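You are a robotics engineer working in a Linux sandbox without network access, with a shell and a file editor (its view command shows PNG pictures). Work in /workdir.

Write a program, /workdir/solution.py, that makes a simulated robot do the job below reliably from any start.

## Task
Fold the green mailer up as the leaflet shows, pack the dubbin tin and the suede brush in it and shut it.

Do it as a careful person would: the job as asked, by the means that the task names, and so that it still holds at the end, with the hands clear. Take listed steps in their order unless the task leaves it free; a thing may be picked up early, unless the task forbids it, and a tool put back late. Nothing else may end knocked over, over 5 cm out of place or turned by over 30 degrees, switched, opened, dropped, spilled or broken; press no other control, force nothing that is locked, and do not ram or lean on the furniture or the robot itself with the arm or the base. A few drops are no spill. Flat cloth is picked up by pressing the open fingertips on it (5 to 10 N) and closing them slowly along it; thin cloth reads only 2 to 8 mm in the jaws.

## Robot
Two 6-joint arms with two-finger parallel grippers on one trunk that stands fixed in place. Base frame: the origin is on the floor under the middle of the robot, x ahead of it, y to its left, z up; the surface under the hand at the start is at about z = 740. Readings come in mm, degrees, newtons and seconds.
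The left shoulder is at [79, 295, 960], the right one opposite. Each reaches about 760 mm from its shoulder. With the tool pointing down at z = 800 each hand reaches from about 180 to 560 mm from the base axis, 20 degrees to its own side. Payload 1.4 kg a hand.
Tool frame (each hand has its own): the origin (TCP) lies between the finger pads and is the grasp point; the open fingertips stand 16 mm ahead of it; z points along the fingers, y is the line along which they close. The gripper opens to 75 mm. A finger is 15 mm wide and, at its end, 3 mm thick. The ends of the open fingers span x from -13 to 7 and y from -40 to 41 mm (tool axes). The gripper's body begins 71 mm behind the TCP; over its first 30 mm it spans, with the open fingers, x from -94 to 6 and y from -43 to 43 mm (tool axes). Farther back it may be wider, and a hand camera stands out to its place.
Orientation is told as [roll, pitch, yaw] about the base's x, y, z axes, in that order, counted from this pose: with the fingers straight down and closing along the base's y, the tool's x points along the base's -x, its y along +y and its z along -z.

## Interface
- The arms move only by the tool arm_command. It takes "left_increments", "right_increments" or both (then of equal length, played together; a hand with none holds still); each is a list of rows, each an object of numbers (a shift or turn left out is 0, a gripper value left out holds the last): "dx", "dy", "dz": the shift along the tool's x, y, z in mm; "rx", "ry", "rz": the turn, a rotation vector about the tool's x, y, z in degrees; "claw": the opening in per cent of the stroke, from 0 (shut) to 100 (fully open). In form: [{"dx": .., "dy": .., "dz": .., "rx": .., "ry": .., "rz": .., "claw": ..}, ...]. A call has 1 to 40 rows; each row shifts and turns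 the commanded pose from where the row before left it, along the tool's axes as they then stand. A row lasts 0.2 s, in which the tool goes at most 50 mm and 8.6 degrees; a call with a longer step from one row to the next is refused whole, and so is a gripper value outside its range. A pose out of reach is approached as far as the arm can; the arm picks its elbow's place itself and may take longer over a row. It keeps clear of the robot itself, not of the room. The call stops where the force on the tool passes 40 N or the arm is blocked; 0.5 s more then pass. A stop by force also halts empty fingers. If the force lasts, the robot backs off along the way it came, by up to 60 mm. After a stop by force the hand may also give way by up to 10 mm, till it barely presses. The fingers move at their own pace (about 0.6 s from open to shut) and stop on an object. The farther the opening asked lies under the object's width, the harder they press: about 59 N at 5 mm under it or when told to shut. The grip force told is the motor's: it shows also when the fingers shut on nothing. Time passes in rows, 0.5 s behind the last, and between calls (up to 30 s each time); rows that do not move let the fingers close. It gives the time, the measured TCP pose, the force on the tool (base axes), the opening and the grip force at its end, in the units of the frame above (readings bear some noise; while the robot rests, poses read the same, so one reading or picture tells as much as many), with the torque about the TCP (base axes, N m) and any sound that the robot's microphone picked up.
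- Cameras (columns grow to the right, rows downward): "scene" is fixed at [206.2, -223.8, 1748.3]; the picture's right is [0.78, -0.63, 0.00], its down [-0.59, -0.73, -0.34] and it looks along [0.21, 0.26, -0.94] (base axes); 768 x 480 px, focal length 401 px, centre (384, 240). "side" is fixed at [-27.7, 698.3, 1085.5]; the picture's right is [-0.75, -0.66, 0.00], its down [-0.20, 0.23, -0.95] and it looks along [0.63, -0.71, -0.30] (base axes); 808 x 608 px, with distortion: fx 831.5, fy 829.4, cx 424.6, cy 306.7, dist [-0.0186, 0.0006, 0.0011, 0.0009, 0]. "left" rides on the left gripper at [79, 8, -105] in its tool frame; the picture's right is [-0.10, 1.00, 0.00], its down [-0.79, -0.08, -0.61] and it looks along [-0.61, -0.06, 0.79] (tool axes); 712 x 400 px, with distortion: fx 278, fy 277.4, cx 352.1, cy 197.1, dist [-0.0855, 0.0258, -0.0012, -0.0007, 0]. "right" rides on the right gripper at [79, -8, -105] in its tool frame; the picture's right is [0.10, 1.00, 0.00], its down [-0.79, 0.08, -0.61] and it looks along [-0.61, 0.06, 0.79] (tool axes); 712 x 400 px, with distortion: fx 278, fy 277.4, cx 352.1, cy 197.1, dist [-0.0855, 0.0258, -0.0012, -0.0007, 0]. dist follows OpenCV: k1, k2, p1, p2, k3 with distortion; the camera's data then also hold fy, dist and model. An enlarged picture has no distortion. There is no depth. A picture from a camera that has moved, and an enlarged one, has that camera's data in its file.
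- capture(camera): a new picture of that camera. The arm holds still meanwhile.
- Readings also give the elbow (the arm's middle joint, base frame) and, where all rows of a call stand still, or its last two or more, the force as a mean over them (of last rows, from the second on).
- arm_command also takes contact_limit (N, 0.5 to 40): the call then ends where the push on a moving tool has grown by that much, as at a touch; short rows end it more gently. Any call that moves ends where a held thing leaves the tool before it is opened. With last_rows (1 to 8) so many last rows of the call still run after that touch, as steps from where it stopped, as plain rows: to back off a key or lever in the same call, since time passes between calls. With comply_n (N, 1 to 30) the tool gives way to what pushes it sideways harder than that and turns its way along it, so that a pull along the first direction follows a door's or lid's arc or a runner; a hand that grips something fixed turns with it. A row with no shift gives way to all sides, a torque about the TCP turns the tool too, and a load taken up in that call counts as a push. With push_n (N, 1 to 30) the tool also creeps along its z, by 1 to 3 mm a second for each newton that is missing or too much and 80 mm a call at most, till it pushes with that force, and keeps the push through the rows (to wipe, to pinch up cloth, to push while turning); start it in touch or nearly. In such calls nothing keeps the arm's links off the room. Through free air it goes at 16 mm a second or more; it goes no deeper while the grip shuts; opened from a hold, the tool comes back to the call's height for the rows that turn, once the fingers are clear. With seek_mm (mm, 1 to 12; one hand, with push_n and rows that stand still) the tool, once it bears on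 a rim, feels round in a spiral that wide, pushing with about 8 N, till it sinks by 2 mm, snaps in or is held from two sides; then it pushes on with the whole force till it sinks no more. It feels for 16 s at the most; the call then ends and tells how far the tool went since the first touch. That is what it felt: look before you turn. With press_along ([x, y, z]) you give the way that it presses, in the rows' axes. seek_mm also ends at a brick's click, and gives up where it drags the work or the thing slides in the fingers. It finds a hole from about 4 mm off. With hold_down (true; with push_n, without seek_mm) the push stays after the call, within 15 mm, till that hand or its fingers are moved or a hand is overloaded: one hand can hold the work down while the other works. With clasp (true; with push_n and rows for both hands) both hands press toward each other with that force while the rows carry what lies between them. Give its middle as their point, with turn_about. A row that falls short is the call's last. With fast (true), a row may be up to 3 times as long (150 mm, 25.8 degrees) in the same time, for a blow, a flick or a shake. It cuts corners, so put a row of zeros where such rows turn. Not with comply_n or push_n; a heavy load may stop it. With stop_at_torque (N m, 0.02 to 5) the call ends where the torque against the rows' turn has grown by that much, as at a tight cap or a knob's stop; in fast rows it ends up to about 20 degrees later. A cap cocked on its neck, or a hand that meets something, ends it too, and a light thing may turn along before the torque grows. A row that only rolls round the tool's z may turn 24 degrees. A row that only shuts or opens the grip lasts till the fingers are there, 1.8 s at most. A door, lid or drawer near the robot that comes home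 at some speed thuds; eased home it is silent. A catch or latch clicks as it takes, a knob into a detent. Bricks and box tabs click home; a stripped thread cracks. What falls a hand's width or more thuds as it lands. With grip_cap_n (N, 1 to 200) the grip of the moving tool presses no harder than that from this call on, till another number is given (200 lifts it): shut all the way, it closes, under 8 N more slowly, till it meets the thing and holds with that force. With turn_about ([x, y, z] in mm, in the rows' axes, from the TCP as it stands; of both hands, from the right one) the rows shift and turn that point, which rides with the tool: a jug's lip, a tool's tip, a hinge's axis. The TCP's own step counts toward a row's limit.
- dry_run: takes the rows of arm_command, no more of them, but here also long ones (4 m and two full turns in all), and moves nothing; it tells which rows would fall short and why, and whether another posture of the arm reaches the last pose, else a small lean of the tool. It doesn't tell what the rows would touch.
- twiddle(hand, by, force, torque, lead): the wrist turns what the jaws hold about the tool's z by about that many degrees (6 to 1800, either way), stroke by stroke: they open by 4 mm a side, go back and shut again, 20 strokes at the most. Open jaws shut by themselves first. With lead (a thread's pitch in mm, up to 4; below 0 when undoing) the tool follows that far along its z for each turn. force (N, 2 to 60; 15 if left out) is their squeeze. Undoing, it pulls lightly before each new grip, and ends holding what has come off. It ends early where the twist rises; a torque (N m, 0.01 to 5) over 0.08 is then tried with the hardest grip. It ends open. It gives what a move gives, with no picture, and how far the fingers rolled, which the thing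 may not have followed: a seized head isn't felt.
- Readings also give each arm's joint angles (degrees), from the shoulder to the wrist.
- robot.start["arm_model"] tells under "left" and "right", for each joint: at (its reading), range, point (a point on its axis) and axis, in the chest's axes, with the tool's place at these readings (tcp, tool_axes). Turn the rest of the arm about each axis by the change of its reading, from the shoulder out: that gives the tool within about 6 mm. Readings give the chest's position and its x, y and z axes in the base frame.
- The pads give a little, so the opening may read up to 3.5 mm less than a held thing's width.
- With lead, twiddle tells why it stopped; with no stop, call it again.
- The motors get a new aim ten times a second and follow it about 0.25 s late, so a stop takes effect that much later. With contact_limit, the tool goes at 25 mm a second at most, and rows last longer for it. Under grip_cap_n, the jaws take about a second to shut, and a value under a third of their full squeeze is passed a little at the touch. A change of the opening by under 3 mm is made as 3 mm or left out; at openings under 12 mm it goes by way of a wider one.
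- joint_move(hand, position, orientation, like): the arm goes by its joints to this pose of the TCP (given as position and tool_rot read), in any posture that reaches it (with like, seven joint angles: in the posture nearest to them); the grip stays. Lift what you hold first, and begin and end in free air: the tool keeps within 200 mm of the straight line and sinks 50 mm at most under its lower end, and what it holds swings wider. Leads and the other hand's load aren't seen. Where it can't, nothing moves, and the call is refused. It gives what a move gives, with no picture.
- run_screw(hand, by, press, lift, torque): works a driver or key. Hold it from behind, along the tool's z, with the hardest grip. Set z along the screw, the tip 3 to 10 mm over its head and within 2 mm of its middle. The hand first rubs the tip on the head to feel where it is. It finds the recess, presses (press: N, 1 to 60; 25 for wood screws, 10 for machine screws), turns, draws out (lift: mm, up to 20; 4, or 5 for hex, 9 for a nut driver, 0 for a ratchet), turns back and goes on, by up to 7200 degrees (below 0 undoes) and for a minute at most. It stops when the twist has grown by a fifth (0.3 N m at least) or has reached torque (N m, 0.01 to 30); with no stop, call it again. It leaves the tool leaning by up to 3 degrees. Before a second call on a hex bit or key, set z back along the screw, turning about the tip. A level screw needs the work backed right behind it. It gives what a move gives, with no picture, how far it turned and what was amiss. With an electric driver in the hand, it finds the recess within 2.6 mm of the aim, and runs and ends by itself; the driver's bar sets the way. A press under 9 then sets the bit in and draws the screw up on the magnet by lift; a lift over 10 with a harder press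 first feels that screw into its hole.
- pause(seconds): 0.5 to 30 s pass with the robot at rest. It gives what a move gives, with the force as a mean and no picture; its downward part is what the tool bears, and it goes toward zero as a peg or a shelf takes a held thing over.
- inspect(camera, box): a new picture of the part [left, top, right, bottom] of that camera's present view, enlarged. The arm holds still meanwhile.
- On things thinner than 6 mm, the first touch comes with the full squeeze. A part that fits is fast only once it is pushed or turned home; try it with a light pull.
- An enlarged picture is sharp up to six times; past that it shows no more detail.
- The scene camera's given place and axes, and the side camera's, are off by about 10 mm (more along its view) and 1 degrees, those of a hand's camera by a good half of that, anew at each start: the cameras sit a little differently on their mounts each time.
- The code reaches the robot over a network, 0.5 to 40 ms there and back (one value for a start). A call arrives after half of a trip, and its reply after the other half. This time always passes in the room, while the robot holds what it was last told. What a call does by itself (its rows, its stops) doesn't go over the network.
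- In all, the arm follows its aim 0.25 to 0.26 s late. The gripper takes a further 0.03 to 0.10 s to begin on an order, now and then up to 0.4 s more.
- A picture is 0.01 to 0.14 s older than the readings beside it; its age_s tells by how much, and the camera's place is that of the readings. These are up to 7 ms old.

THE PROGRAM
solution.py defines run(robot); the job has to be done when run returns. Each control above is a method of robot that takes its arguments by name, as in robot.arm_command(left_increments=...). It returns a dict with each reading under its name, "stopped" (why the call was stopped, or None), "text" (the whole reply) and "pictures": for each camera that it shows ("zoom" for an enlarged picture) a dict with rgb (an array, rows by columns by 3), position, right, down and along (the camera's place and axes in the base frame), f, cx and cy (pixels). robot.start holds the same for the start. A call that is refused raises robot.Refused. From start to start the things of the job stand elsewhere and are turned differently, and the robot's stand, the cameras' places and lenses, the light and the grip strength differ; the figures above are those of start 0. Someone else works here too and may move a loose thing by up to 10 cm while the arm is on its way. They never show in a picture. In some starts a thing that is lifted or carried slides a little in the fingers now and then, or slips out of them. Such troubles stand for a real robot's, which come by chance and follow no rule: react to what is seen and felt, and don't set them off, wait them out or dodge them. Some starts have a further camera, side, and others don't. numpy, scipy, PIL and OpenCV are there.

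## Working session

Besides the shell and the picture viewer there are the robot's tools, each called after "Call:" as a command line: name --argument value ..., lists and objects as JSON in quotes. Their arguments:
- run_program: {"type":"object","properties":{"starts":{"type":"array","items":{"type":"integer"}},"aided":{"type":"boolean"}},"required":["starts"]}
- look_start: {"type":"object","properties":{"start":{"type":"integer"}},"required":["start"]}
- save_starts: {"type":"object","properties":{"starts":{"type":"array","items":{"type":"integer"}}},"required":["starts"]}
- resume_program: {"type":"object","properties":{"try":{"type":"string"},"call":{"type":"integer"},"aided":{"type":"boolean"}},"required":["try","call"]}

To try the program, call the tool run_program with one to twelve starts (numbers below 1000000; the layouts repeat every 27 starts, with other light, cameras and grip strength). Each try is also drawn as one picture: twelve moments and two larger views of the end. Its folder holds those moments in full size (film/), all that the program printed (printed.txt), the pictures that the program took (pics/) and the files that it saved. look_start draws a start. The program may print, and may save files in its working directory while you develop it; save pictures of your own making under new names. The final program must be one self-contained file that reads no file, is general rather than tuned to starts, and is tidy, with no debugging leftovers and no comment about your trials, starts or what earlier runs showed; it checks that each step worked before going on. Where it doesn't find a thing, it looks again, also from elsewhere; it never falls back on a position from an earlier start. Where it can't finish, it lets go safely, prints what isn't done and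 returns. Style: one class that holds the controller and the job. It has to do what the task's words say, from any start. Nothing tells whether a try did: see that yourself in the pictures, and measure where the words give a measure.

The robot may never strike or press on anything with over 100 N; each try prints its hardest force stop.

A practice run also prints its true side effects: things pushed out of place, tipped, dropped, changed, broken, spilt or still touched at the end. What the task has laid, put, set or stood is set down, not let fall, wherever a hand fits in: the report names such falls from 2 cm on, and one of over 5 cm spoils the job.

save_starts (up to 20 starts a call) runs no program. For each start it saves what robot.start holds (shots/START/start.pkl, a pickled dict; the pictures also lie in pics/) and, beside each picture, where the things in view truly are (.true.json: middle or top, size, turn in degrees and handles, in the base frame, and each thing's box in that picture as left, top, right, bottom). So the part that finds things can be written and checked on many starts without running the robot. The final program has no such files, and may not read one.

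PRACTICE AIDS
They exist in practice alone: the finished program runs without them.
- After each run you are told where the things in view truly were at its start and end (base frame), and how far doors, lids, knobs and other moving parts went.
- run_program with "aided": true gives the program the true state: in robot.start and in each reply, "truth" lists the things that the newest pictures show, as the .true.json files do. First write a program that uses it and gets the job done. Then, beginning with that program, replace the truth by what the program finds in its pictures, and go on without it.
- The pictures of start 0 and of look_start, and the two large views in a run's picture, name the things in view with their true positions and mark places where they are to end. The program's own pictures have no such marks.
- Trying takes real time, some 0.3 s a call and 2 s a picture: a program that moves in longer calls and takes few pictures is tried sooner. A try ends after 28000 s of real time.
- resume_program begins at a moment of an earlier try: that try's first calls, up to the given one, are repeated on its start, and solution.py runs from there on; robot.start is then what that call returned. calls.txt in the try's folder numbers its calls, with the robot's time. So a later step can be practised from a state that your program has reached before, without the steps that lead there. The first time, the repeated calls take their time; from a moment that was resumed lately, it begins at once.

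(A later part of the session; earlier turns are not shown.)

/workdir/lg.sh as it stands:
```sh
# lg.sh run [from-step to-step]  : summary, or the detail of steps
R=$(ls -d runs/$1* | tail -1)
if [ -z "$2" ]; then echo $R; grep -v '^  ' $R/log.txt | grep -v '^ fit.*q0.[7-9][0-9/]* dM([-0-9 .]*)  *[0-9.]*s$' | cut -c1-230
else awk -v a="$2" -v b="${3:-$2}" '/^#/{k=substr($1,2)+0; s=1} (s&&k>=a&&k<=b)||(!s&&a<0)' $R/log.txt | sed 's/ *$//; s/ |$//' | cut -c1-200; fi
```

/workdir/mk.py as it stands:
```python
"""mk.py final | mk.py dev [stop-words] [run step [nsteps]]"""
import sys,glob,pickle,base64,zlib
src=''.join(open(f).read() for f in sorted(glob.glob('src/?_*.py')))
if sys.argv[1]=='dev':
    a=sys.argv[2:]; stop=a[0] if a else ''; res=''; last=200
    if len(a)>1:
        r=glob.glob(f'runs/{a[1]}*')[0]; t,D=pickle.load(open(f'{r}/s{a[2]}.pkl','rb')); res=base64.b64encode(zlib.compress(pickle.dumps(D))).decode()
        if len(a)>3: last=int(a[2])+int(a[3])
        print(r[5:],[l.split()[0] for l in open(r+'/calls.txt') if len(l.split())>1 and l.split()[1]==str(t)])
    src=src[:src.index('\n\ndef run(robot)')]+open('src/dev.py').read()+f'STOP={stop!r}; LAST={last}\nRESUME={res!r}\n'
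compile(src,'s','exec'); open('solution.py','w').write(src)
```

Call:
resume_program --try "073_start1" --call 356 --aided true

```text
start 1: the program ran to its end; ended at 1150 s after 310 calls; force stops 0; side effects: none; picture: runs/074_start1/film.png
truly, at the start (base frame, mm): green mailer middle [440.0, 87.0, 741.0], turned -177.0 degrees; dubbin tin middle [496.0, 318.0, 750.0], turned -97.0 degrees; green mailer inside top [440.0, 83.0, 743.0], turned -177.0 degrees; suede brush middle [582.0, -161.0, 752.0], turned -90.0 degrees; boot stud middle [458.0, -550.0, 870.0], turned -90.0 degrees; scrap tray middle [410.0, -415.0, 752.0], turned -90.0 degrees; worn stud middle [502.0, -550.0, 866.0], turned -90.0 degrees; green mailer tuck flap middle [453.0, -140.0, 741.0], turned to -0.0 degrees (shut 90.0, open 0.0); green mailer right lid wing middle [355.0, -74.0, 741.0], turned to 0.0 degrees (shut 90.0, open 0.0); green mailer right front ear middle [328.0, 157.0, 741.0], turned to -0.0 degrees (shut 90.0, open 0.0); green mailer lid middle [449.0, -67.0, 741.0], turned to -0.0 degrees (shut 90.0, open 0.0)
truly, at the end (base frame, mm): green mailer middle [440.0, -6.0, 741.0], turned -2.0 degrees; dubbin tin middle [399.0, 20.0, 753.0], turned -13.0 degrees; green mailer inside top [440.0, -2.0, 743.0], turned -2.0 degrees; suede brush middle [459.0, -4.0, 755.0], turned -98.0 degrees; boot stud middle [458.0, -550.0, 870.0], turned -90.0 degrees; scrap tray middle [410.0, -415.0, 752.0], turned -90.0 degrees; worn stud middle [502.0, -550.0, 866.0], turned -90.0 degrees; green mailer front wall middle [438.0, -60.0, 766.0], turned to 89.4 degrees (shut 90.0, open 0.0); green mailer tuck flap middle [439.0, -57.0, 765.0],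 turned to 87.9 degrees (shut 90.0, open 0.0); green mailer left front ear middle [354.0, -34.0, 765.0], turned to 89.5 degrees (shut 90.0, open 0.0); green mailer left back ear middle [356.0, 27.0, 764.0], turned to 89.5 degrees (shut 90.0, open 0.0); green mailer back wall middle [442.0, 47.0, 766.0], turned to 91.1 degrees (shut 90.0, open 0.0); green mailer left wall top middle [355.0, -3.0, 791.0], turned to 81.3 degrees (shut 90.0, open 0.0); green mailer left lid wing middle [367.0, -4.0, 771.0], turned to 101.9 degrees (shut 90.0, open 0.0); green mailer left inner wall middle [359.0, -3.0, 768.0], turned to 97.8 degrees (shut 90.0, open 0.0); green mailer left outer wall middle [352.0, -3.0, 766.0], turned to 89.5 degrees (shut 90.0, open 0.0)
truly, parts that move: green mailer tuck flap turns from 90 (shut) to 0 (open) degrees: -0 at the start, -5.9 to 99.9 on the way, 87.9 at the end; green mailer right lid wing turns from 90 (shut) to 0 (open) degrees: 0 at the start, -0.1 to 172 on the way, 102.3 at the end; green mailer right front ear turns from 90 (shut) to 0 (open) degrees: -0 at the start, -12.6 to 157.1 on the way, 89.5 at the end; green mailer lid turns from 90 (shut) to 0 (open) degrees: -0 at the start, -4 to 91.5 on the way, 91.5 at the end; green mailer front wall turns from 90 (shut) to 0 (open) degrees: 75.9 at the start, 75.9 to 92.6 on the way, 89.4 at the end; green mailer left front ear turns from 90 (shut) to 0 (open) degrees: -12.6 at the start, -12.6 to 164.4 on the way, 89.5 at the end; green mailer right outer wall turns from 90 (shut) to 0 (open) degrees: 0.1 at the start, 0.1 to 90.6 on the way, 89.5 at the end; green mailer right wall top turns from 90 (shut) to 0 (open) degrees: -0 at the start, -0 to 107.5 on the way, 79.9 at the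 end
```

```bash
cd /workdir && sh lg.sh 074 | cut -c1-200
```

```text
runs/074_start1
#13 t653.3 [tk=-6 lfe=95 lbe=82 rt=80 M=442,37,-90] -> curl the left flap
#14 t698.7 [F=88 B=88 tk=-6 lfe=95 lbe=82 lt=56 li=13 rfe=89 rbe=89 ro=90 rt=80 ri=99 M=438,35,-90] -> raise the left wall
#15 t750.2 [F=88 B=88 tk=-6 lfe=95 lbe=82 lo=37 lt=47 li=10 rfe=89 rbe=89 ro=90 rt=80 ri=99 M=438,34,-91] -> roll the left wall in
 fit50 scene q0.88/202 dM(1 0 0.4)   THOROUGH lbe,B 0.8s
#16 t802.5 [F=89 B=89 tk=-6 lfe=89 lbe=89 lo=90 lt=81 li=98 rfe=90 rbe=90 ro=90 rt=80 ri=99 M=437,34,-91] -> pack the brush
 fit53 scene q0.89/195 dM(2 0 -0.1)   THOROUGH lbe,B 1.0s
#17 t847.1 [F=89 B=89 lid=-2 tk=-6 lfe=90 lbe=89 lo=90 lt=81 li=98 rfe=90 rbe=90 ro=90 rt=80 ri=99 M=444,33,-89] brush(30 4 15 0) -> pack the tin
#18 t879.2 [F=89 B=89 lid=-2 tk=-6 lfe=90 lbe=89 lo=90 lt=81 li=98 rfe=90 rbe=90 ro=90 rt=80 ri=99 M=444,33,-89] tin(-28 6 13 ) brush(30 4 15 0) -> fold the right wing
#19 t940.6 [F=89 B=90 lid=3 tk=-5 lfe=90 lbe=90 lo=90 lt=81 li=98 rfe=90 rbe=90 ro=90 rt=80 ri=99 rw=102 M=450,34,-88] tin(-29 4 13 ) brush(29 2 15 -1) -> fold the left wing
 fit61 scene q0.91/204 dM(2 0 -0.2)  OFF B:94/91 lid:-2/3  1.4s
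#20 t1005.8 [F=90 B=91 lid=3 tk=-5 lfe=90 lbe=90 lo=90 lt=81 li=98 lw=102 rfe=90 rbe=90 ro=90 rt=80 ri=99 rw=102 M=459,31,-89] tin(-29 2 13 ) brush(28 2 15 -1) -> turn the box sideways
#21 t1029.8 [F=90 B=91 lid=3 tk=-5 lfe=90 lbe=90 lo=90 lt=81 li=98 lw=102 rfe=90 rbe=90 ro=90 rt=80 ri=99 rw=102 M=434,-4,0] tin(-42 2 13 ) brush(17 0 15 -9) -> bend the tuck flap
 fit67 scene q0.82/151 dM(0 0 0.0)   THOROUGH lbe,B 0.8s
#22 t1075.0 [F=90 B=90 lid=3 tk=51 lfe=90 lbe=90 lo=90 lt=81 li=98 lw=102 rfe=90 rbe=90 ro=90 rt=80 ri=99 rw=102 M=437,-4,-2] tin(-42 -0 13 ) brush(17 -1 15 -8) -> close the lid
 fit70 scene q0.87/103 dM(1 0 -0.3)  OFF F:93/89 lid:93/89 tk:100/90 rw:95/102  1.5s
 fit71 scene q0.88/123 dM(1 0 -0.3)  OFF lid:93/89 tk:100/90 rw:95/102 THOROUGH lbe,B 0.7s
#23 t1123.8 [F=89 B=89 lid=89 tk=90 lfe=89 lbe=89 lo=90 lt=81 li=98 lw=102 rfe=90 rbe=90 ro=90 rt=80 ri=99 rw=102 M=440,-6,-2] tin(-43 26 13 ) brush(19 3 15 -6) -> press the lid home
 fit72 scene q0.87/125 dM(1 0 -0.3)  OFF F:92/89 rw:95/102 lbe:82/90  0.8s
 fit73 scene q0.88/124 dM(1 0 -0.3)  OFF F:92/89 lbe:82/90 THOROUGH lbe,B 0.7s
#24 t1149.5 [F=89 B=91 lid=92 tk=88 lfe=90 lbe=90 lo=90 lt=81 li=98 lw=102 rfe=90 rbe=90 ro=90 rt=80 ri=99 rw=102 M=440,-6,-2] tin(-42 25 13 ) brush(19 3 15 -6) -> None
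!! The mailer is folded, packed and shut.
END t1150 calls 310 wall 548
```

View /workdir/runs/074_start1/film.png

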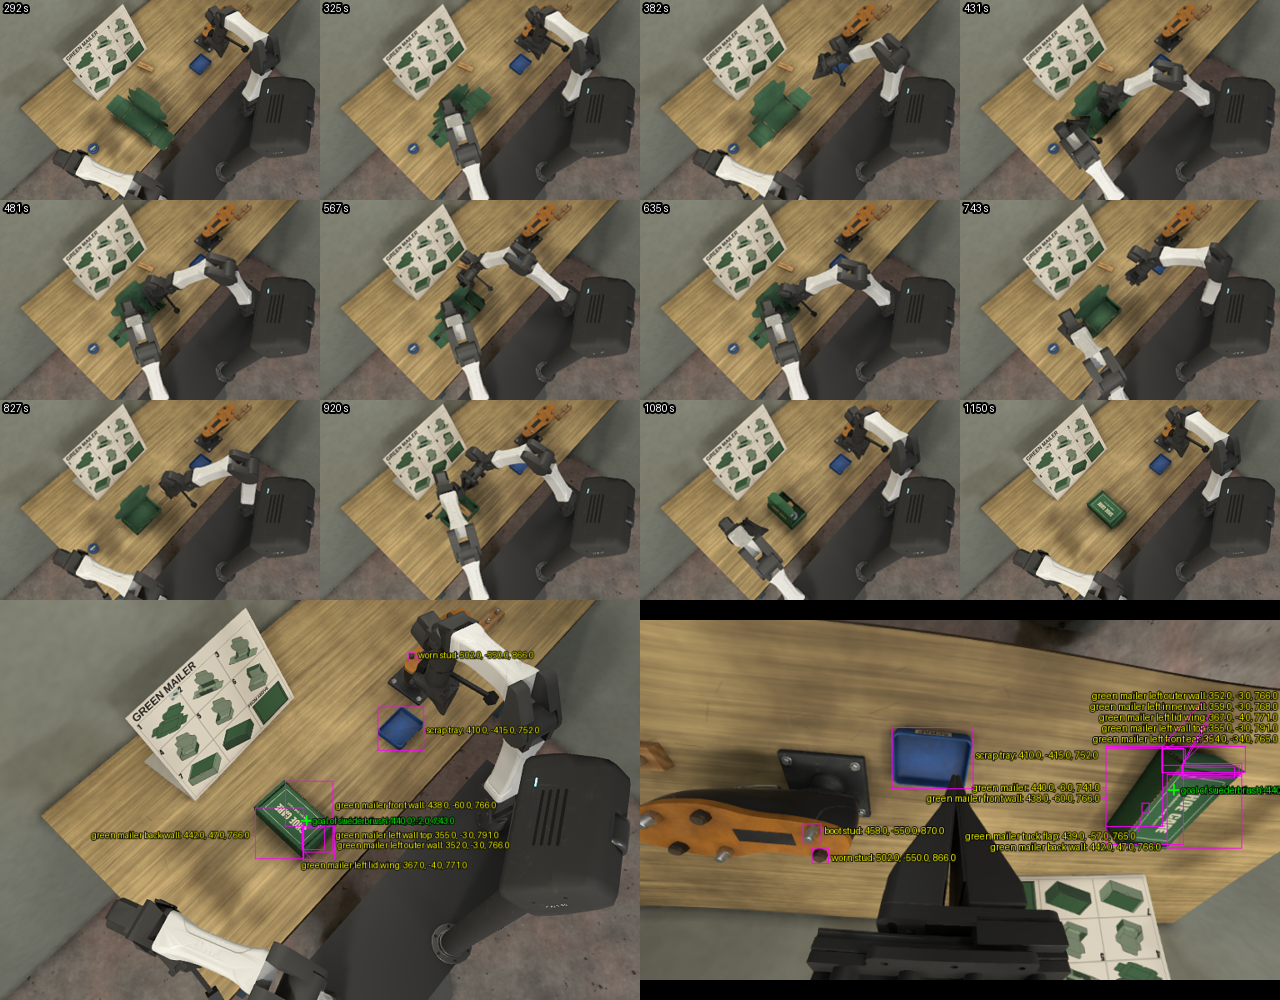

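```bash
cd /workdir && cp -r src src_074 && python3 mk.py dev '' && cat src/a_head.py src/b_arms.py
```

```text
"""Fold the green mailer, pack the dubbin tin and the suede brush in it and shut it.

Lengths are in mm and angles in degrees.  The mailer's own frame has its origin on the
bench under the middle of the base panel, y toward the lid and z up.  A side is +1 for
the right and -1 for the left, both of the mailer and of the robot.
"""
from collections import Counter
from contextlib import suppress
from itertools import product

import cv2
import numpy as np
from scipy.spatial.transform import Rotation

BENCH = 740.0
CARD = 3.0
HANDS = {1: "right", -1: "left"}
UP = np.array([0.0, 0.0, 1.0])
TIP = np.array([0.0, 0.0, 16.0])
DOWN = np.diag([-1.0, 1.0, -1.0])


def unit(v):
    return np.asarray(v, float) / np.linalg.norm(v)


def turn(vector):
    return Rotation.from_rotvec(vector, degrees=True).as_matrix()


def spin(angle):
    return turn(UP * angle)


def rotvec(matrix):
    return Rotation.from_matrix(matrix).as_rotvec(degrees=True)


def wrap(angle, period=360):
    return (angle + period / 2) % period - period / 2


def heading(angle):
    return np.array([np.cos(np.radians(angle)), np.sin(np.radians(angle)), 0.0])


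def lean(toward, tilt, camera):
    """A hand whose wrist leans by tilt toward one heading, its camera at another."""
    return turn(heading(toward + 90) * tilt) @ spin(camera - 180) @ DOWN


def wall_hand(outward, back=27):
    """A hand astride a side wall, leaning back toward the robot and out from the box."""
    return turn([0, outward, 0]) @ lean(-90, back, -90)


def tuck_hand(tilt, camera=180, skew=20):
    """A hand astride the tuck flap, leaning toward the box's front and toward its own camera."""
    return lean(-90, tilt, camera) @ turn([0, -skew, 0])


def upright(angle):
    """The direction that rises by this angle from the mailer's y."""
    return np.array([0.0, np.cos(np.radians(angle)), np.sin(np.radians(angle))])


def tuck_edge(front, back, lid, tuck, width=42.4):
    """A point on the tuck flap while the front wall lies on the bench and the rest is lifted."""
    links = zip((107, 49.1, 103.5, width), np.cumsum([front, back, lid, tuck]))
    return (0, -53.5, CARD / 2) + sum(length * upright(angle) for length, angle in links)


def on_tuck(ajar, tuck=0, along=0, off=0):
    """A point along the tuck flap and off its outer face, while the lid stands ajar by this angle."""
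    way = 180 - ajar + tuck
    return (0, 53.5, 50.6) + 103.5 * upright(180 - ajar) + along * upright(way) + off * upright(way - 90)


def oblong(x0, x1, y0, y1):
    return [(x0, y0), (x1, y0), (x1, y1), (x0, y1)]


def die_line():
    """The blank's panels: parent, a point of the crease, the crease's axis, outline."""
    ear = np.array([(84.8, 56.5), (129.6, 56.5), (133.4, 60.5), (133.4, 83.4), (108.7, 97.7), (84.8, 99)])
    wing = [(76.8, 105.3), (89, 108.5), (106, 127), (116.6, 148.3), (116.6, 185.1), (76.8, 199.5)]
    tuck = np.array([(72.3, 206.1), (72.3, 228), (70.7, 235), (66.2, 242), (59, 247), (51, 248.5)])
    panels = {
        "base": (None, (0, 0), (0, 0), oblong(-88.2, 88.2, -53.5, 53.5)),
        "front": ("base", (0, -53.5), (-1, 0), oblong(-84.8, 84.8, -101, -53.5)),
        "back": ("base", (0, 53.5), (1, 0), oblong(-84.8, 84.8, 53.5, 102.6)),
        "lid": ("back", (0, 102.6), (1, 0), oblong(-76.8, 76.8, 102.6, 206.1)),
        "tuck": ("lid", (0, 206.1), (1, 0), np.vstack([tuck, tuck[::-1] * (-1, 1)])),
    }
    for side, word in HANDS.items():
        for name, parent, x, outline in (
                ("front ear", "front", 84.8, ear[::-1] * (1, -1)),
                ("back ear", "back", 84.8, ear),
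                ("outer", "base", 88.2, oblong(88.2, 137.3, -53.5, 53.5)),
                ("top", f"{word} outer", 137.3, oblong(137.3, 144, -50.2, 50.2)),
                ("inner", f"{word} top", 144, [(144, -49.7), (189.8, -47), (189.8, 47), (144, 49.7)]),
                ("wing", "lid", 76.8, wing)):
            panels[f"{word} {name}"] = (parent, (side * x, 0), (0, -side), np.array(outline)[::side] * (side, 1))
    return {name: (*rest, np.array(outline, float)) for name, (*rest, outline) in panels.items()}


PANELS = die_line()

# The estimated state: the mailer's x, y and yaw, the angle of each crease, and the errors
# (a turn and a shift) of the right hand, the left hand and the scene camera (0).
POSE = slice(0, 3)
CREASES = {name: 3 + index for index, name in enumerate(list(PANELS)[1:])}
ERRORS = {1: slice(19, 25), -1: slice(25, 31), 0: slice(31, 37)}

# Outline seen from above, and the heights between which the thing shows its colour.
THINGS = {
    "tin": (np.array([27 * heading(angle)[:2] for angle in range(0, 360, 15)]), (0, 20)),
    "brush": (np.array(oblong(-47.5, 47.5, -17, 17)), (10, 24)),
}
CELL = 4.0
ROOM = (np.array([100.0, -600.0]), np.array([900.0, 600.0]))
GOOD_FIT = 0.6
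LONG_ARMED = ("front", "back", "lid")
CHAINS = (("back", "lid"), ("right outer", "right inner"), ("left outer", "left inner"))

# A finger's cross-sections (z from the tip, span in x, thickness), and the peaks of the open fingers.
FINGER = ((2, (-9, 7), 3), (-24, (-31, 8), 7), (-50, (-56, 8), 17))
FINGERTIPS = np.array([(5.0, -40.0, 0.0), (5.0, 40.0, 0.0)])
# The arm's links from the shoulder out, and from the last joints' crossing to the fingertips (tool axes).
SHOULDER, UPPER_ARM, FOREARM, WRIST, KNUCKLE = 20.0, 264.0, 252.0, 74.0, np.array([45.0, 0.0, 181.0])
REACH, WRIST_RANGE = 504.0, (-69.0, 97.0)
JOINT_STIFFNESS = {0: 250e3, 1: 300e3, 3: 300e3, 4: 18e3, 5: 25e3, 6: 8e3}

# The angles between which each kind of crease can come to rest.
SPANS = {"front": (-3, 108), "back": (-3, 108), "lid": (-60, 96), "tuck": (-18, 126), "ear": (-66, 120),
         "outer": (-6, 108), "top": (-6, 96), "inner": (-50, 114), "wing": (-18, 126)}

# For sliding the flat blank: its centre of friction and the friction's mean radius, and
# spots on its right half where a fingertip can turn it, each with the way to push.
BLANK_CENTRE, BLANK_GYRATION, BLANK_RADIUS = np.array([0.0, 52.0, 0.0]), 125.0, 215.0
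PUSHES = (((168, -48.3, 0), (0, 1, 0)), ((168, 48.3, 0), (0, -1, 0)), ((72.3, 220, 0), (-1, 0, 0)))
GRIP_TILT = 34
TRIES = 5


class MailerPacker:
    """The controller of the two arms, and the job."""


    def __init__(self, robot):
        self.robot, self.reply = robot, robot.start
        self.arms, self.chest = robot.start["arm_model"], np.array(robot.start["chest position"], float)
        self.command = {side: self.reading(side) for side in HANDS}
        self.point = dict.fromkeys(HANDS, np.zeros(3))
        self.mount = dict.fromkeys(HANDS, np.zeros(3))
        self.busy, self.holding, self.clicks = set(), {}, Counter()
        self.state = np.r_[450.0, np.zeros(36)]
        self.spread = np.diag(np.r_[999, 999, 360, [0.3] * 16, ([3] * 3 + [4] * 3) * 2, [0.8] * 3, [9] * 3] ** 2.0)
        self.unsure, self.random = set(), np.random.default_rng(0)
        self.cells = np.stack(np.meshgrid(*(np.arange(a, b, CELL) for a, b in zip(*ROOM)), indexing="ij"), -1)
        self.bare = np.zeros(self.cells.shape[:2], bool)
        self.wood, self.things, self.contents, self.tries = {}, {}, {}, Counter()
        self.use_frame((0, 0, 0))
        self.build_model()

    # ------------------------------------------------------------ the arms

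    def reading(self, side):
        hand = HANDS[side]
        rotation = Rotation.from_euler("xyz", self.reply[f"{hand}_tool_rot"], degrees=True).as_matrix() @ DOWN
        return np.array(self.reply[f"{hand}_position"], float), rotation

    def opening(self, side):
        return self.reply[f"{HANDS[side]}_opening"]

    def shoulder(self, side):
        return self.chest + np.multiply(self.arms[HANDS[side]]["point"][0], (1, 1, 0))

    def overreach(self, side, tips, rotations):
        """How far these poses of the fingertips in the room lie beyond the elbow's or the wrist's range."""
        fingers = rotations[..., 2]
        knuckle = tips - rotations @ KNUCKLE - self.shoulder(side)
        radius = np.linalg.norm(knuckle[..., :2], axis=-1)
        pitch = np.arctan2(fingers[..., 2], (fingers[..., :2] * knuckle[..., :2]).sum(-1) / radius)
        out, up = radius - SHOULDER - WRIST * np.cos(pitch), knuckle[..., 2] - WRIST * np.sin(pitch)
        span = np.hypot(out, up)
        droop = np.arccos(np.clip((span ** 2 + FOREARM ** 2 - UPPER_ARM ** 2) / (2 * span * FOREARM), -1, 1))
        bend = np.degrees(np.arctan2(up, out) - droop - pitch)
        return np.maximum(span - REACH, 2 * np.maximum(bend - WRIST_RANGE[1], WRIST_RANGE[0] - bend))

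    def within_reach(self, side, point, rotation):
        """The hand's turn, leaned to or from the shoulder as far as it takes to reach the point."""
        home = self.basis.T @ (self.shoulder(side) - self.origin) - point
        axis = unit(np.cross(UP, home))
        for angle in sorted(range(-30, 41), key=abs):
            position, facing = self.to_robot(side, point, turn(axis * angle) @ rotation)
            if self.overreach(side, position + facing @ TIP, facing) < 0:
                return turn(axis * angle) @ rotation
        return rotation

    def use_frame(self, pose, mirror=1):
        """Give all places in this frame from now on.  Steps are written for the right hand and mirrored."""
        self.origin, self.mirror = np.array([pose[0], pose[1], BENCH]), mirror
        self.basis = spin(pose[2]) * (mirror, 1, 1)

    def to_frame(self, side, position, rotation):
        """The working point and the turn of a hand in the frame, from a pose as the robot tells it."""
        error = self.state[ERRORS[side]]
        turned = self.basis.T @ rotation @ turn(error[:3]) * (1, self.mirror, 1)
        tip = position + rotation @ (TIP + error[3:])
        return self.basis.T @ (tip - self.origin) + turned @ self.point[side], turned

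    def to_robot(self, side, point, turned):
        error = self.state[ERRORS[side]]
        rotation = (self.basis @ turned * (1, self.mirror, 1)) @ turn(-error[:3])
        tip = self.origin + self.basis @ (point - turned @ self.point[side])
        return tip - rotation @ (TIP + error[3:]), rotation

    def tip(self, side):
        return self.to_frame(side, *self.reading(side))[0]

    def aim(self, side):
        return self.to_frame(side, *self.command[side])[0]

    def attitude(self, side):
        return self.to_frame(side, *self.command[side])[1]

    def use_finger(self, side, rotation, opening, toward):
        """Work with the end of the finger that lies in this direction."""
        self.point[side] = np.array([0, np.sign(rotation[:, 1] @ toward) * opening / 2, 0])

    def rows(self, side, points, rotations=None, step=30):
        """Rows that take the working point through these points, with one turn for all or one for each."""
        points = np.reshape(points, (-1, 3)).astype(float)
        rotations = np.broadcast_to(self.attitude(side) if rotations is None else rotations, (len(points), 3, 3))
        rows = []
        for point, rotation in zip(points, rotations):
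            start, turned = self.to_frame(side, *self.command[side])
            swing = rotvec(turned.T @ self.within_reach(side, point, rotation))
            count = int(max(np.linalg.norm(point - start) / step, np.linalg.norm(swing) / 7)) + 1
            for share in np.arange(1, count + 1) / count:
                here, facing = self.command[side]
                there, next_facing = self.command[side] = self.to_robot(
                    side, start + (point - start) * share, turned @ turn(swing * share))
                change = np.r_[facing.T @ (there - here), rotvec(facing.T @ next_facing)]
                rows.append(dict(zip(("dx", "dy", "dz", "rx", "ry", "rz"), change.tolist())))
        return rows

    def send(self, side, rows, **options):
        """Play the rows.  Tells whether a touch ended them; any other stop ends the step."""
        self.busy.add(side)
        for first in range(0, len(rows), 40):
            self.reply = self.robot.arm_command(**{f"{HANDS[side]}_increments": rows[first:first + 40]}, **options)
            self.clicks[side] += str(self.reply.get("heard")).count("click")
            if self.reply["stopped"]:
                self.command = {each: self.reading(each) for each in HANDS}
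                if "contact_limit" in options:
                    return True
                raise RuntimeError(f"the {HANDS[side]} hand was stopped")
            if any(key.startswith(f"{HANDS[side]} hand out of reach") for key in self.reply):
                shortfall = np.linalg.norm(self.aim(side) - self.tip(side))
                self.command[side] = self.reading(side)
                if shortfall > 20:
                    raise RuntimeError(f"the {HANDS[side]} hand fell short")
        return False

    def move(self, side, points, rotations=None, opening=None, step=30, rest=0, **options):
        rows = self.rows(side, points, rotations, step) + [{"dx": 0.0}] * rest
        if opening is not None:
            rows = [{**row, "claw": opening / 0.75} for row in rows]
        return self.send(side, rows, **options)

    def shift(self, side, offset, **options):
        return self.move(side, self.aim(side) + offset, **options)

    def fly(self, side, points, rotations=None, opening=None):
        """Move through free air, and see to it that the hand arrives."""
        self.move(side, points, rotations, opening, step=38, rest=2)
        goal, rotation = self.to_frame(side, *self.command[side])
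        for attempt in range(3):
            point, turned = self.to_frame(side, *self.reading(side))
            if np.linalg.norm(point - goal) < 4 and np.linalg.norm(rotvec(turned.T @ rotation)) < 1.8:
                return
            if attempt:
                self.command[side] = self.reading(side)
            self.move(side, goal, rotation, rest=3)

    def steer(self, side, points, rotations=None, beside=None, tolerance=3, tries=2):
        """Follow the points under load, making up for the arm's give and for the other hand's."""
        points = np.reshape(points, (-1, 3))
        rotations = np.broadcast_to(self.attitude(side) if rotations is None else rotations, (len(points), 3, 3))
        lead, anchor = self.aim(side) - self.tip(side), beside and self.tip(beside)

        def carried(point):
            return point + (self.tip(beside) - anchor) * (1, 1, 0) if beside else point

        for point, rotation in zip(points, rotations):
            for _ in range(tries):
                self.move(side, carried(point) + lead, rotation, step=10)
                miss = carried(point) - self.tip(side)
                lead, stiff = lead + 0.7 * miss, rotation[:, 2]
                sideways = lead - stiff * (lead @ stiff)
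                lead = sideways * min(1, 22 / np.linalg.norm(sideways)) + stiff * np.clip(lead @ stiff, -5, 5)
                if np.linalg.norm(miss) < tolerance:
                    break

    def jaws(self, side, opening):
        self.holding.pop(side, None)
        self.send(side, [{"claw": opening / 0.75}])

    def grip(self, side, force, thinnest=0, thickest=75):
        """Shut the fingers with this force, and check what they hold."""
        self.holding[side] = min(75, thickest + 12)
        self.send(side, [{"claw": 0.0}] * 7, grip_cap_n=force)
        if self.opening(side) > thickest:
            self.wait(1)
        self.check_grip(side, thinnest, thickest)

    def check_grip(self, side, thinnest, thickest):
        if not thinnest <= self.opening(side) + 0.5 <= thickest + 1:
            raise RuntimeError(f"the {HANDS[side]} hand does not hold what it should")

    def wait(self, seconds):
        self.reply = self.robot.pause(seconds=seconds)

    def bear_down(self, side, force, **options):
        """Command the pose that makes the soft arm press down with this force and stay as it stands."""
        arm, angles = self.arms[HANDS[side]], self.reply[f"{HANDS[side]}_joint angles"]
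        position, facing = self.reading(side)
        point, turned = self.to_frame(side, position, facing)
        rotation, shift, lead, bend = np.eye(3), self.chest, -0.05 * force * UP, np.zeros(3)
        for joint, stiffness in JOINT_STIFFNESS.items():
            axis, pivot = unit(arm["axis"][joint]), np.array(arm["point"][joint])
            lever = np.cross(rotation @ axis, position + facing @ TIP - rotation @ pivot - shift)
            give = -force * lever[2] / stiffness
            lead, bend = lead + lever * give, bend + rotation @ axis * np.degrees(give)
            swing = turn(axis * (angles[joint] - arm["at"][joint]))
            rotation, shift = rotation @ swing, rotation @ (pivot - swing @ pivot) + shift
        self.move(side, point + lead @ self.basis * (1, 1, 0.8), turn(bend @ self.basis * self.mirror) @ turned,
                  step=4, **options)

    def downward(self, side):
        return (-self.command[side][1][2]).tolist()

    def touch(self, side, x, y, level=0):
        """Lower the working point onto the surface at about this height, and tell where it was met."""
        self.fly(side, [(x, y, level + 30), (x, y, level + 12)])
        for limit in (4, 6, 9):
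            stopped = self.move(side, (x, y, level - 14), step=3, contact_limit=limit)
            if not stopped or self.tip(side)[2] < level + 6:
                break
        self.command[side] = self.reading(side)
        if not level - 9 < self.tip(side)[2] < level + 12:
            raise RuntimeError("the fingertip does not meet the surface where it should")
        return self.tip(side)[2]

    def pin(self, side, x, y, force):
        """Hold the card down at this spot until the hand is lifted."""
        self.touch(side, x, y, CARD)
        self.bear_down(side, force, rest=2, push_n=force, hold_down=True, press_along=self.downward(side))

    def lift(self, side, offset):
        """Take the hand off what it presses on; pressing has moved its command by an untold amount."""
        point, rotation = self.to_frame(side, *self.reading(side))
        self.move(side, [point + UP * 12, point + UP * 12 + offset], rotation, step=20, rest=2)
        self.command[side] = self.reading(side)

    def retire(self, side):
        """Let go, draw the hand back along its fingers, and take it out of the scene camera's view."""
        if side in self.holding:
            self.jaws(side, self.holding[side])
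        self.point[side] = np.zeros(3)
        self.use_frame((0, 0, 0))
        back = -self.attitude(side)[:, 2]
        near = np.linalg.norm(self.tip(side)[:2] - self.state[:2]) < 170
        rise = (205 if near else 130) - self.tip(side)[2]
        if rise > 10:
            way = unit(back + UP)
            with suppress(RuntimeError):
                self.move(side, [self.aim(side) + back * 30, self.aim(side) + back * 15 + way * max(rise, 30) / way[2]])
            self.command[side] = self.reading(side)
        home = np.array([310.0, -400.0 * side, 215.0])
        with suppress(RuntimeError):
            self.move(side, home, lean(0, 0, 180), step=38)
        self.place_arm(side, home)

    def place_arm(self, side, point):
        """Go by the joints to an upright pose, which also makes the command known exactly."""
        position, like = point + UP * (BENCH + TIP[2]), self.arms[HANDS[side]]["at"]
        self.reply = self.robot.joint_move(hand=HANDS[side], position=position.tolist(), orientation=[0, 0, 0],
                                           like=[*like[:4], 70, 90, 0])
        self.command[side] = self.reading(side) if self.reply["stopped"] else (position, DOWN)
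        self.busy.discard(side)
```

```bash
cd /workdir && cat src/g_fold.py src/h_job.py
```

```text
    # ------------------------------------------------------------ the front and back walls

    def lift_tuck(self, side):
        """Hold the front wall down and raise the tuck flap's edge by friction, till the lid's crease takes a set."""
        self.use_frame(self.state, side)
        self.fly(-side, [(0, -110, 160), (0, -72, 70)], lean(-90, 12, 0), 0)
        self.glance(-side)
        rotation = lean(90, 8, 0)
        self.use_finger(side, rotation, 75, (0, 1, 0))
        self.fly(side, [(0, 256, 160), (0, 256, 60)], rotation, 75)
        self.glance(side)
        z = self.touch(side, 0, 257)
        self.pin(-side, 0, -72, 24)
        self.disturb("lid", "tuck")
        self.move(side, [(0, 256, z - 1), (0, 218, z - 1.5)], [rotation, lean(90, 12, 0)], step=5)
        bends = ((4, 4, 1), (8, 9, 2), (12, 15, 4), (14, 21, 5), (14, 27, 5), (14, 32, 5))
        self.move(side, [tuck_edge(0, *bend) + (0, -30, z + 1.5) for bend in bends], step=14)
        self.wait(5)
        self.move(side, [tuck_edge(0, 8, 32, 3) + (0, -5, 0), tuck_edge(0, 3, 28, 2) + (0, 25, 0), (0, 300, 80)])
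        self.expect({"lid": 20})
        self.lift(-side, UP * 70)

    def break_creases(self, side):
        """Take the tuck flap and bend the blank at the front wall's crease, then at the back wall's."""
        def bend(front, back, lid, tuck):
            rotation = turn([front + back + lid + tuck - 90, 0, 0]) @ turn([0, 25, 0]) @ lean(0, 0, 0)
            return tuck_edge(front, back, lid, tuck, 24) + (20, 0, 0), rotation

        def follow(*bends):
            self.move(side, *zip(*(bend(*angles) for angles in bends)), step=15)
            self.check_grip(side, 1, 7)

        self.use_frame(self.state, side)
        self.fly(-side, [(0, -110, 160), (0, -72, 70)], lean(-90, 12, 0), 0)
        self.glance(-side)
        self.pin(-side, 0, -72, 24)
        back, lid = self.angle("back"), self.angle("lid")
        spot, rotation = bend(0, back, lid, 0)[0] + UP * 5, bend(0, back, lid, max(0, 30 - lid - back))[1]
        self.point[side] = -TIP
        self.fly(side, [spot + (0, 70, 130), spot - rotation[:, 2] * 70], rotation, 50)
        self.glance(side)
        self.disturb("front", "back", "lid", "tuck")
        self.move(side, spot, rotation, step=15)
        self.grip(side, 20, 1, 7)
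        follow(*((front, 5, 30, -0.3 * front) for front in (15, 30, 45, 55)))
        self.wait(3)
        follow((35, 0, 30, -7), (22, 0, 30, -4))
        self.lift(-side, (0, -15, 60))
        follow((10, 0, 30, -2), (-2, 0, 30, 0))
        self.fly(-side, (0, 5, 60), lean(-90, 25, 0))
        self.pin(-side, 0, 5, 22)
        follow(*((0, back, 32 - 0.05 * back, -0.3 * back) for back in (15, 30, 50, 70, 85, 95)))
        follow((0, 50, 20, 0))
        self.jaws(side, 50)
        self.shift(side, -60 * self.attitude(side)[:, 2])
        self.expect({"front": 20, "back": 42, "lid": 22, "tuck": 0})
        self.lift(-side, (0, -30, 80))

    def sweep_wall(self, side, out, x, start, floor, force):
        """Get under the front (out -1) or the back wall, roll it well past upright and hold it there."""
        arc = (*start, (50, 35, 48), (70, 36, 45), (90, 37, 42), (110, 38, 38), (130, 39, 33), (150, 40, 28),
               (165, 41, 28))
        hinge = np.array([x, 53.5 * out, floor + CARD / 2])
        self.move(side, [hinge + radius * upright(angle) * (1, out, 1) for angle, radius, _ in arc],
                  [lean(90 * out, tilt, 0) for *_, tilt in arc], step=10)
        self.shift(side, UP * 0, rest=7, push_n=force)
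        self.wait(8)
        self.move(side, self.aim(side) + np.array([(0, 20, 20), (0, 70, 28), (0, 110, 50)]) * (1, out, 1))
        self.command[side] = self.reading(side)

    def raise_front(self, side):
        """The hand on the lid's side holds the base while the other folds the front wall."""
        self.use_frame(self.state, side)
        self.fly(-side, [(25, -130, 160), (25, -120, 70)], lean(-90, 50, 0), 0)
        self.glance(-side)
        floor = self.touch(-side, 25, -117)
        self.fly(side, [(0, 90, 230), (0, 20, 120), (0, 20, 80)], lean(90, 25, 0), 0)
        self.glance(side)
        self.pin(side, 0, 20, 16)
        self.disturb("front", "front ear", side=1)
        self.disturb("back", "lid", "front ear", side=-1)
        self.sweep_wall(-side, -1, 25, ((0, 55, 50), (0, 42, 50), (15, 39, 50), (30, 36, 50)), floor,
                        7 + 5 * self.tries[self.goal])
        self.expect({"front": 85})
        self.lift(side, (0, 10, 120))

    def raise_back(self, side):
        """The hand on the front wall's side holds the base while the other gets under the lid and folds the back."""
        self.use_frame(self.state, side)
        self.fly(-side, [(0, -60, 170), (0, -18, 80)], lean(-90, 20, 0), 0)
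        self.glance(-side)
        self.pin(-side, 0, -18, 16)
        self.fly(side, [(0, 250, 190), (0, 230, 110), (0, 180, 45)], lean(90, 55, 0), 0)
        self.glance(side)
        self.disturb("front", "back", "lid", "tuck", "back ear", side=1)
        self.disturb("back ear", side=-1)
        self.sweep_wall(side, 1, 0, ((12, 70, 55), (22, 42, 55), (40, 36, 52)), 0, 12 + 4 * self.tries[self.goal])
        self.move(side, (0, 200, 70), lean(90, 45, 0))
        self.expect({"back": 82, "lid": 0})
        self.lift(-side, (0, -20, 100))

    # ------------------------------------------------------------ the ears and the side walls

    def hold_base(self, side):
        """With the other hand, hold the base down in the half that is away from this hand's work."""
        self.use_frame(self.state, -side)
        self.fly(-side, [(160, -40, 190), (60, -10, 110)], lean(-24, 30, 0), 0)
        self.glance(-side)
        self.move(-side, (42, -5, 60))
        self.pin(-side, 36, -4, 20)
        self.use_frame(self.state, side)

    def free_base(self, side):
        self.lift(-side, (-10, 0, 100))
        self.move(-side, (-190, -40, 160))

    def fold_ears(self, side):
        """Sweep those of this side's ears that stand out round into the box, past square."""
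        self.hold_base(side)
        self.disturb("front ear", "back ear", "front", "back", "lid", side=side)
        self.fly(side, [(190, -60, 170), (170, -50, 90)], lean(-15, 40, -105), 0)
        self.glance(side)
        if self.angle("front ear", side) < 78:
            self.fly(side, [(150, -92, 60), (118, -92, 17)], lean(-15, 58, -105))
            self.move(side, [(116, -48, 16), (104, -30, 17), (84, -27, 20), (54, -36, 21)], step=10)
            self.wait(6)
            self.move(side, [(90, -25, 19), (135, -15, 25)], step=20)
            self.expect({"front ear": 90}, side)
        if self.angle("back ear", side) < 78:
            self.fly(side, [(165, 0, 25), (170, 100, 20), (116, 96, 17)], lean(-32, 58, -122))
            self.move(side, [(114, 52, 16), (104, 32, 17), (84, 28, 20), (55, 35, 21)], step=10)
            self.wait(6)
            self.move(side, [(90, 25, 19), (135, 10, 30)], step=20)
            self.expect({"back ear": 90}, side)
        self.move(side, (180, 0, 70))
        self.free_base(side)

    def curl_flap(self, side):
        """Raise the side flap's edge by friction and roll it inward, so that the wall's top takes a set."""
        def path(*points):
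            return [(x, -14, floor + z) for x, z in points]

        self.hold_base(side)
        rotation = wall_hand(8)
        self.use_finger(side, rotation, 75, (1, 0, 0))
        self.fly(side, [(205, -14, 170), (205, -14, 50)], rotation, 75)
        self.glance(side)
        floor = self.touch(side, 199, -14)
        self.disturb("outer", "top", "inner", side=side)
        self.move(side, path((198, -1), (175, -1)), [rotation, wall_hand(12)], step=5)
        self.move(side, path((174, 12), (169, 25), (160, 36), (148, 42), (132, 42)), step=6)
        self.use_finger(side, rotation, 56, (1, 0, 0))
        self.move(side, path((130, 41), (122, 38), (108, 33)), opening=56, step=4)
        self.wait(4)
        self.move(side, path((180, 45), (205, 50), (215, 90)))
        self.expect({"outer": 1, "top": 60, "inner": 7}, side)
        self.free_base(side)

    def raise_side(self, side):
        """Take the inner wall, and by it bend the outer wall up."""
        def spot(outer, inner, along=20):
            return (88.2, -10, 2) + (49.1 * heading(outer) + along * heading(inner))[[0, 2, 1]]

        self.hold_base(side)
        outer = self.angle("outer", side)
        inner = outer + self.angle("top", side) + self.angle("inner", side)
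        self.fly(side, [(190, -20, 170), spot(outer, inner, 75)], wall_hand(90 - np.clip(inner, 50, 90)), 44)
        self.glance(side)
        self.disturb("outer", "top", "inner", side=side)
        self.move(side, spot(outer, inner), step=15)
        self.grip(side, 10, 1, 9)
        bends = ((15, 78), (30, 82), (45, 86), (60, 90), (76, 94))
        self.move(side, [spot(*bend) for bend in bends], [wall_hand(90 - bend[1]) for bend in bends], step=8)
        self.wait(5)
        self.jaws(side, 30)
        self.move(side, [spot(70, 94, 45), spot(60, 90, 70), (180, -10, 110)], wall_hand(0))
        self.expect({"outer": 40, "top": 50, "inner": 7}, side)
        self.free_base(side)

    def square_walls(self, side):
        """Push the front and back walls upright, so that their ears clear the side walls' tops."""
        self.hold_base(side)
        self.disturb("front", "back", "lid")
        self.fly(side, [(190, -60, 170), (170, -70, 110)], lean(-15, 40, -105), 0)
        self.glance(side)
        if self.angle("back") < 85:
            self.fly(side, [(200, 0, 110), (190, 95, 60), (130, 95, 30), (68, 85, 28)], lean(0, 58, -90))
            self.move(side, (68, 53, 28), step=6, rest=5)
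            self.move(side, (68, 76, 28), step=1)
            self.move(side, [(130, 95, 30), (190, 95, 60), (200, 0, 110), (150, -95, 90)], step=38)
        if self.angle("front") < 85:
            self.fly(side, [(80, -90, 50), (55, -85, 30)], lean(-60, 45, -120))
            self.move(side, (55, -52, 30), step=6, rest=5)
            self.move(side, (55, -76, 30), step=2)
            self.move(side, [(80, -90, 100), (180, -20, 130)])
        self.free_base(side)

    def roll_wall(self, side):
        """Stand the outer wall up and bring the inner one down in the open fingers, then seat its tabs."""
        def press(*poses):
            for x, z, outward, opening in poses:
                self.use_finger(side, wall_hand(outward), opening, (1, 0, 0))
                self.move(side, (x, -7, z), wall_hand(outward), opening, step=8)

        self.hold_base(side)
        self.clicks[side] = 0
        self.fly(side, [(190, -20, 170), (150, -15, 120)], wall_hand(10), 48)
        self.glance(side)
        self.disturb("outer", "top", "inner", "front", "back", "lid", side=side)
        if self.wall_down(side):
            self.fly(side, (85, -7, 85), wall_hand(0), 34)
        else:
            self.use_finger(side, wall_hand(38), 48, (1, 0, 0))
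            self.fly(side, [(195, -7, 90), (195, -7, 60), (185, -7, 38)], wall_hand(38))
            press((118, 38, 38, 48), (87, 38, 38, 48))
            if self.tries[self.goal] > 1:
                press((87, 44, 45, 22), (87, 38, 45, 22), (87, 32, 45, 22), (87, 28, 42, 22))
                self.wait(7)
                press((89, 36, 38, 44))
            press((94, 31, 22, 44), (96, 26, 9, 40), (96, 16, 2, 36))
        press((95, 9, 0, 34))
        self.point[side] = np.zeros(3)
        self.move(side, (85, -7, 12), opening=0, rest=6, grip_cap_n=45)
        self.holding[side] = 26
        self.move(side, (85, -7, 16), step=2)
        self.jaws(side, 16)
        self.move(side, (85, -7, 26), step=4)
        self.grip(side, 17 + 2 * self.tries[self.goal])
        for _ in range(7):
            if self.clicks[side] < 2:
                self.shift(side, -UP * 4)
        self.jaws(side, 26)
        self.move(side, [(85, -7, 90), (190, -20, 140)])
        self.expect({"outer": 90, "top": 80, "inner": 99} if self.clicks[side] else {"outer": 55, "inner": 65}, side)
        self.free_base(side)

    def wall_down(self, side):
        return self.angle("outer", side) > 78 and self.angle("top", side) + self.angle("inner", side) > 160

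    # ------------------------------------------------------------ the lid

    def fold_wing(self, side):
        """While the other hand holds the lid, sweep a wing round and pinch it flat onto the lid."""
        def beside_lid(x, y):
            return np.array([x, lid + y, 112])

        self.use_frame(self.state, side)
        self.fly(side, [(200, -40, 190), (190, -30, 130)], lean(-20, 30, -20), 44)
        self.glance(side)
        self.grip_lid(-side)
        self.bear_down(-side, 5)
        lid, rotation = 53.5 + 0.71 * (self.tip(-side)[1] - 53.5), lean(-5, 68, -5)
        self.disturb("wing", side=side)
        self.use_finger(side, rotation, 44, (0, 1, 0))
        self.fly(side, [beside_lid(190, 18) + UP * 18, beside_lid(140, 18)], rotation)
        self.steer(side, beside_lid(104, 16), tries=3)
        self.steer(side, [beside_lid(103, -10), beside_lid(94, -22), beside_lid(78, -27)], beside=-side)
        self.wait(2)
        self.move(side, beside_lid(125, -20))
        self.point[side] = np.zeros(3)
        self.move(side, beside_lid(125, 2))
        self.steer(side, [beside_lid(116, 2), beside_lid(66, 2)], beside=-side)
        self.shift(side, (-8, 0, 0), opening=26, step=3)
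        self.grip(side, 12)
        self.wait(6)
        self.jaws(side, 40)
        self.move(side, [beside_lid(130, 0), (200, 0, 130)], step=20)
        self.drop_lid(-side)
        self.expect({"wing": 100}, side)

    def back_box(self):
        """Set the left hand's fingertips behind the box, which would slide away from the right hand."""
        self.use_frame(self.state)
        self.fly(-1, [(-40, 190, 170), (-20, 150, 90)], lean(95, 45, 185), 0)
        self.glance(-1)
        self.fly(-1, [(0, 120, 55), (0, 85, 36)], lean(95, 60, 185))
        self.move(-1, (0, 56, 36), step=8)

    def bend_tuck(self):
        """Take the tuck flap and turn it forward about its crease."""
        self.back_box()
        ajar, tuck = self.ajar(), self.angle("tuck")
        tilt = max(10, 90 - ajar + tuck)
        self.fly(1, [(0, -140, 230), on_tuck(ajar, tuck, 62)], tuck_hand(tilt), 50)
        self.glance(1)
        self.disturb("lid", "tuck")
        self.move(1, on_tuck(ajar, tuck, 13), tuck_hand(tilt), step=10)
        self.steer(1, on_tuck(ajar, tuck, 13), tolerance=2, tries=3)
        self.grip(1, 40, 1.5, 8)
        for bend in (30, 55, 80, 94):
            if bend > tuck:
                lid = ajar + (92 - ajar) * bend / 94
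                self.move(1, on_tuck(lid, bend, 13), tuck_hand(90 - lid + bend), step=10)
        self.wait(6)
        self.move(1, on_tuck(88, 62, 13), tuck_hand(64))
        self.jaws(1, 30)
        self.shift(1, -55 * self.attitude(1)[:, 2])
        self.expect({"tuck": 54})
        self.shift(-1, (0, 100, 40))

    def close_lid(self):
        """Cradle the tuck flap in the open fingers, and lead it down inside the front wall."""
        def rotation(ajar, tuck):
            return tuck_hand(np.clip(tuck - ajar + 25, 14, 55))

        self.back_box()
        ajar, tuck = self.ajar(), self.angle("tuck")
        self.use_finger(1, tuck_hand(30), 30, (0, -1, 0))
        self.fly(1, [(0, -140, 230), on_tuck(ajar, tuck, 60, 40)], rotation(ajar, tuck), 30)
        self.glance(1)
        self.disturb("lid", "tuck", "left wing", "right wing")
        self.fly(1, on_tuck(ajar, tuck, 26, 25), rotation(ajar, tuck))
        self.steer(1, on_tuck(ajar, tuck, 26, 12), tolerance=2, tries=3)
        path = [(lid, max(bend, tuck + 3)) for lid, bend in (
            (82, tuck + 3), (70, tuck + 4), (57, tuck + 6), (50, 72), (45, 88), (41, 104), (36, 117), (28, 123),
            (20, 120), (15, 114)) if lid < ajar]
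        self.steer(1, [on_tuck(*bends, 28, 2) for bends in path], [rotation(*bends) for bends in path], beside=-1)
        self.move(1, self.aim(1) + np.array([(0, -14, 2), (0, -24, 70)]), opening=36, step=10)
        self.expect({"lid": 72, "tuck": 100, "left wing": 95, "right wing": 95})
        self.shift(-1, (0, 100, 40))

    def press_lid(self):
        """Press the lid home near its front edge."""
        self.use_frame(self.state)
        self.fly(1, [(0, -80, 170), (0, -36, 110)], tuck_hand(12), 0)
        self.disturb("lid")
        self.move(1, (0, -36, 42), step=5, contact_limit=12)
        self.shift(1, -UP * 4, step=2)
        self.wait(8)
        self.move(1, (0, -38, 130), step=10)
        self.expect({"lid": 180 - self.angle("back"), "tuck": 90})

    # ------------------------------------------------------------ the job

    def place_blank(self):
        """The next move that brings the flat blank to where its lid points at one hand, if any is needed."""
        angle = wrap(self.berth[2] - self.state[2])
        if abs(angle) > 14:
            astray = self.hub - self.in_room(BLANK_CENTRE)[:2]
            push = self.plan_push(angle)
            if push and np.linalg.norm(astray) < 110 or np.linalg.norm(astray) < 20:
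                if push is None:
                    raise LookupError("there is no room to turn the blank")
                return f"turn the blank by {abs(angle) // 30 * 30:.0f} degrees or more", self.turn_blank, *push
            return "slide the blank to where it can be turned", self.drag_blank, self.state[:2] + astray
        if not self.at(self.berth, 30, 14):
            return "slide the blank between the hands", self.drag_blank, self.berth
        return None

    def next_wall_step(self):
        """The next step toward standing front and back walls, if any is needed."""
        front, back, lid = map(self.angle, ("front", "back", "lid"))
        if front < 8 and back < 20 and lid < 10:
            return self.place_blank() or ("lift the tuck flap", self.lift_tuck, self.lead)
        if not self.at(self.berth, 70, 180):
            return "slide the blank back between the hands", self.drag_blank, self.berth
        if front < 7 or back < 20:
            return "break the walls' creases", self.break_creases, self.lead
        if back < 55 and front < (83 if self.tries["raise the front wall"] < 3 else 65):
            return "raise the front wall", self.raise_front, self.lead
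        if back < (80 if self.tries["raise the back wall"] < 2 else 65):
            return "raise the back wall", self.raise_back, self.lead
        return None

    def next_side_step(self):
        """The next step toward finished side walls, if any is needed."""
        for side, word in HANDS.items():
            if self.angle("outer", side) < 20 and min(self.angle(f"{end} ear", side) for end in ("front", "back")) < 70:
                return f"fold the {word} ears in", self.fold_ears, side
        for side, word in HANDS.items():
            if self.angle("outer", side) < 25:
                if self.angle("top", side) + self.angle("inner", side) < 45:
                    return f"curl the {word} flap", self.curl_flap, side
                return f"raise the {word} wall", self.raise_side, side
            if not self.wall_down(side) or self.clicks[side] < 2 and self.tries[f"roll the {word} wall in"] < 3:
                squarings = self.tries[f"square the walls for the {word} side"]
                if min(self.angle("front"), self.angle("back")) < 83 and squarings <= self.tries[
                        f"roll the {word} wall in"]:
                    return f"square the walls for the {word} side", self.square_walls, side
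                return f"roll the {word} wall in", self.roll_wall, side
        return None

    def next_lid_step(self):
        """The next step toward a shut lid, if any is needed."""
        if self.ajar() < 35:
            if self.ajar() > 3 or not self.tries["press the lid home"]:
                return "press the lid home", self.press_lid
            return None
        for side, word in HANDS.items():
            if self.angle("wing", side) < 88:
                if not self.at((*self.desk, -90), 32, 10):
                    return "turn the box to face the robot", self.swing_box, (*self.desk, -90)
                return f"fold the {word} wing", self.fold_wing, side
        if not self.at((self.desk[0] - 10, 0, 0), 40, 12):
            return "turn the box sideways", self.swing_box, (self.desk[0] - 10, 0, 0)
        if self.angle("tuck") < 42:
            return "bend the tuck flap", self.bend_tuck
        return "close the lid", self.close_lid

    def next_step(self):
        """What is to be done next: its description, its method and the method's arguments."""
        if not self.things:
            return self.next_lid_step()
        for name in self.things:
            if not self.wall_down(-1) and self.parking(name)[1] > 18 and self.tries[f"set the {name} aside"] < 3:
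                return f"set the {name} aside", self.park, name
        if not self.tries["turn the box to face the robot"] and (step := self.next_wall_step()):
            return step
        if not self.at((*self.desk, -90), 32, 10):
            return "turn the box to face the robot", self.swing_box, (*self.desk, -90)
        name = "brush" if "brush" in self.things else "tin"
        return self.next_side_step() or (f"pack the {name}", self.pack, name)

    def attempt(self, step, *arguments):
        """Run a step, and look at what came of it."""
        try:
            step(*arguments)
        except (RuntimeError, self.robot.Refused) as trouble:
            print(f"{self.goal}: {trouble}")
            self.command = {side: self.reading(side) for side in HANDS}
        self.survey()
        if step == self.pack:
            self.check_packed(*arguments)
        elif step == self.park:
            self.spot(*arguments)

    def run(self):
        self.goal = "find the mailer, the tin and the brush"
        try:
            self.get_bearings()
            while step := self.next_step():
                self.goal = step[0]
                self.tries[self.goal] += 1
                if self.tries[self.goal] > TRIES:
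                    raise LookupError(f"{TRIES} tries were not enough")
                self.attempt(*step[1:])
            print("The mailer is folded, packed and shut.")
        except (LookupError, RuntimeError, self.robot.Refused) as trouble:
            print(f"Not done: could not {self.goal} ({trouble}); the steps after that are left undone.")
            for side in list(self.busy):
                with suppress(RuntimeError, self.robot.Refused):
                    self.retire(side)


def run(robot):
    MailerPacker(robot).run()
```

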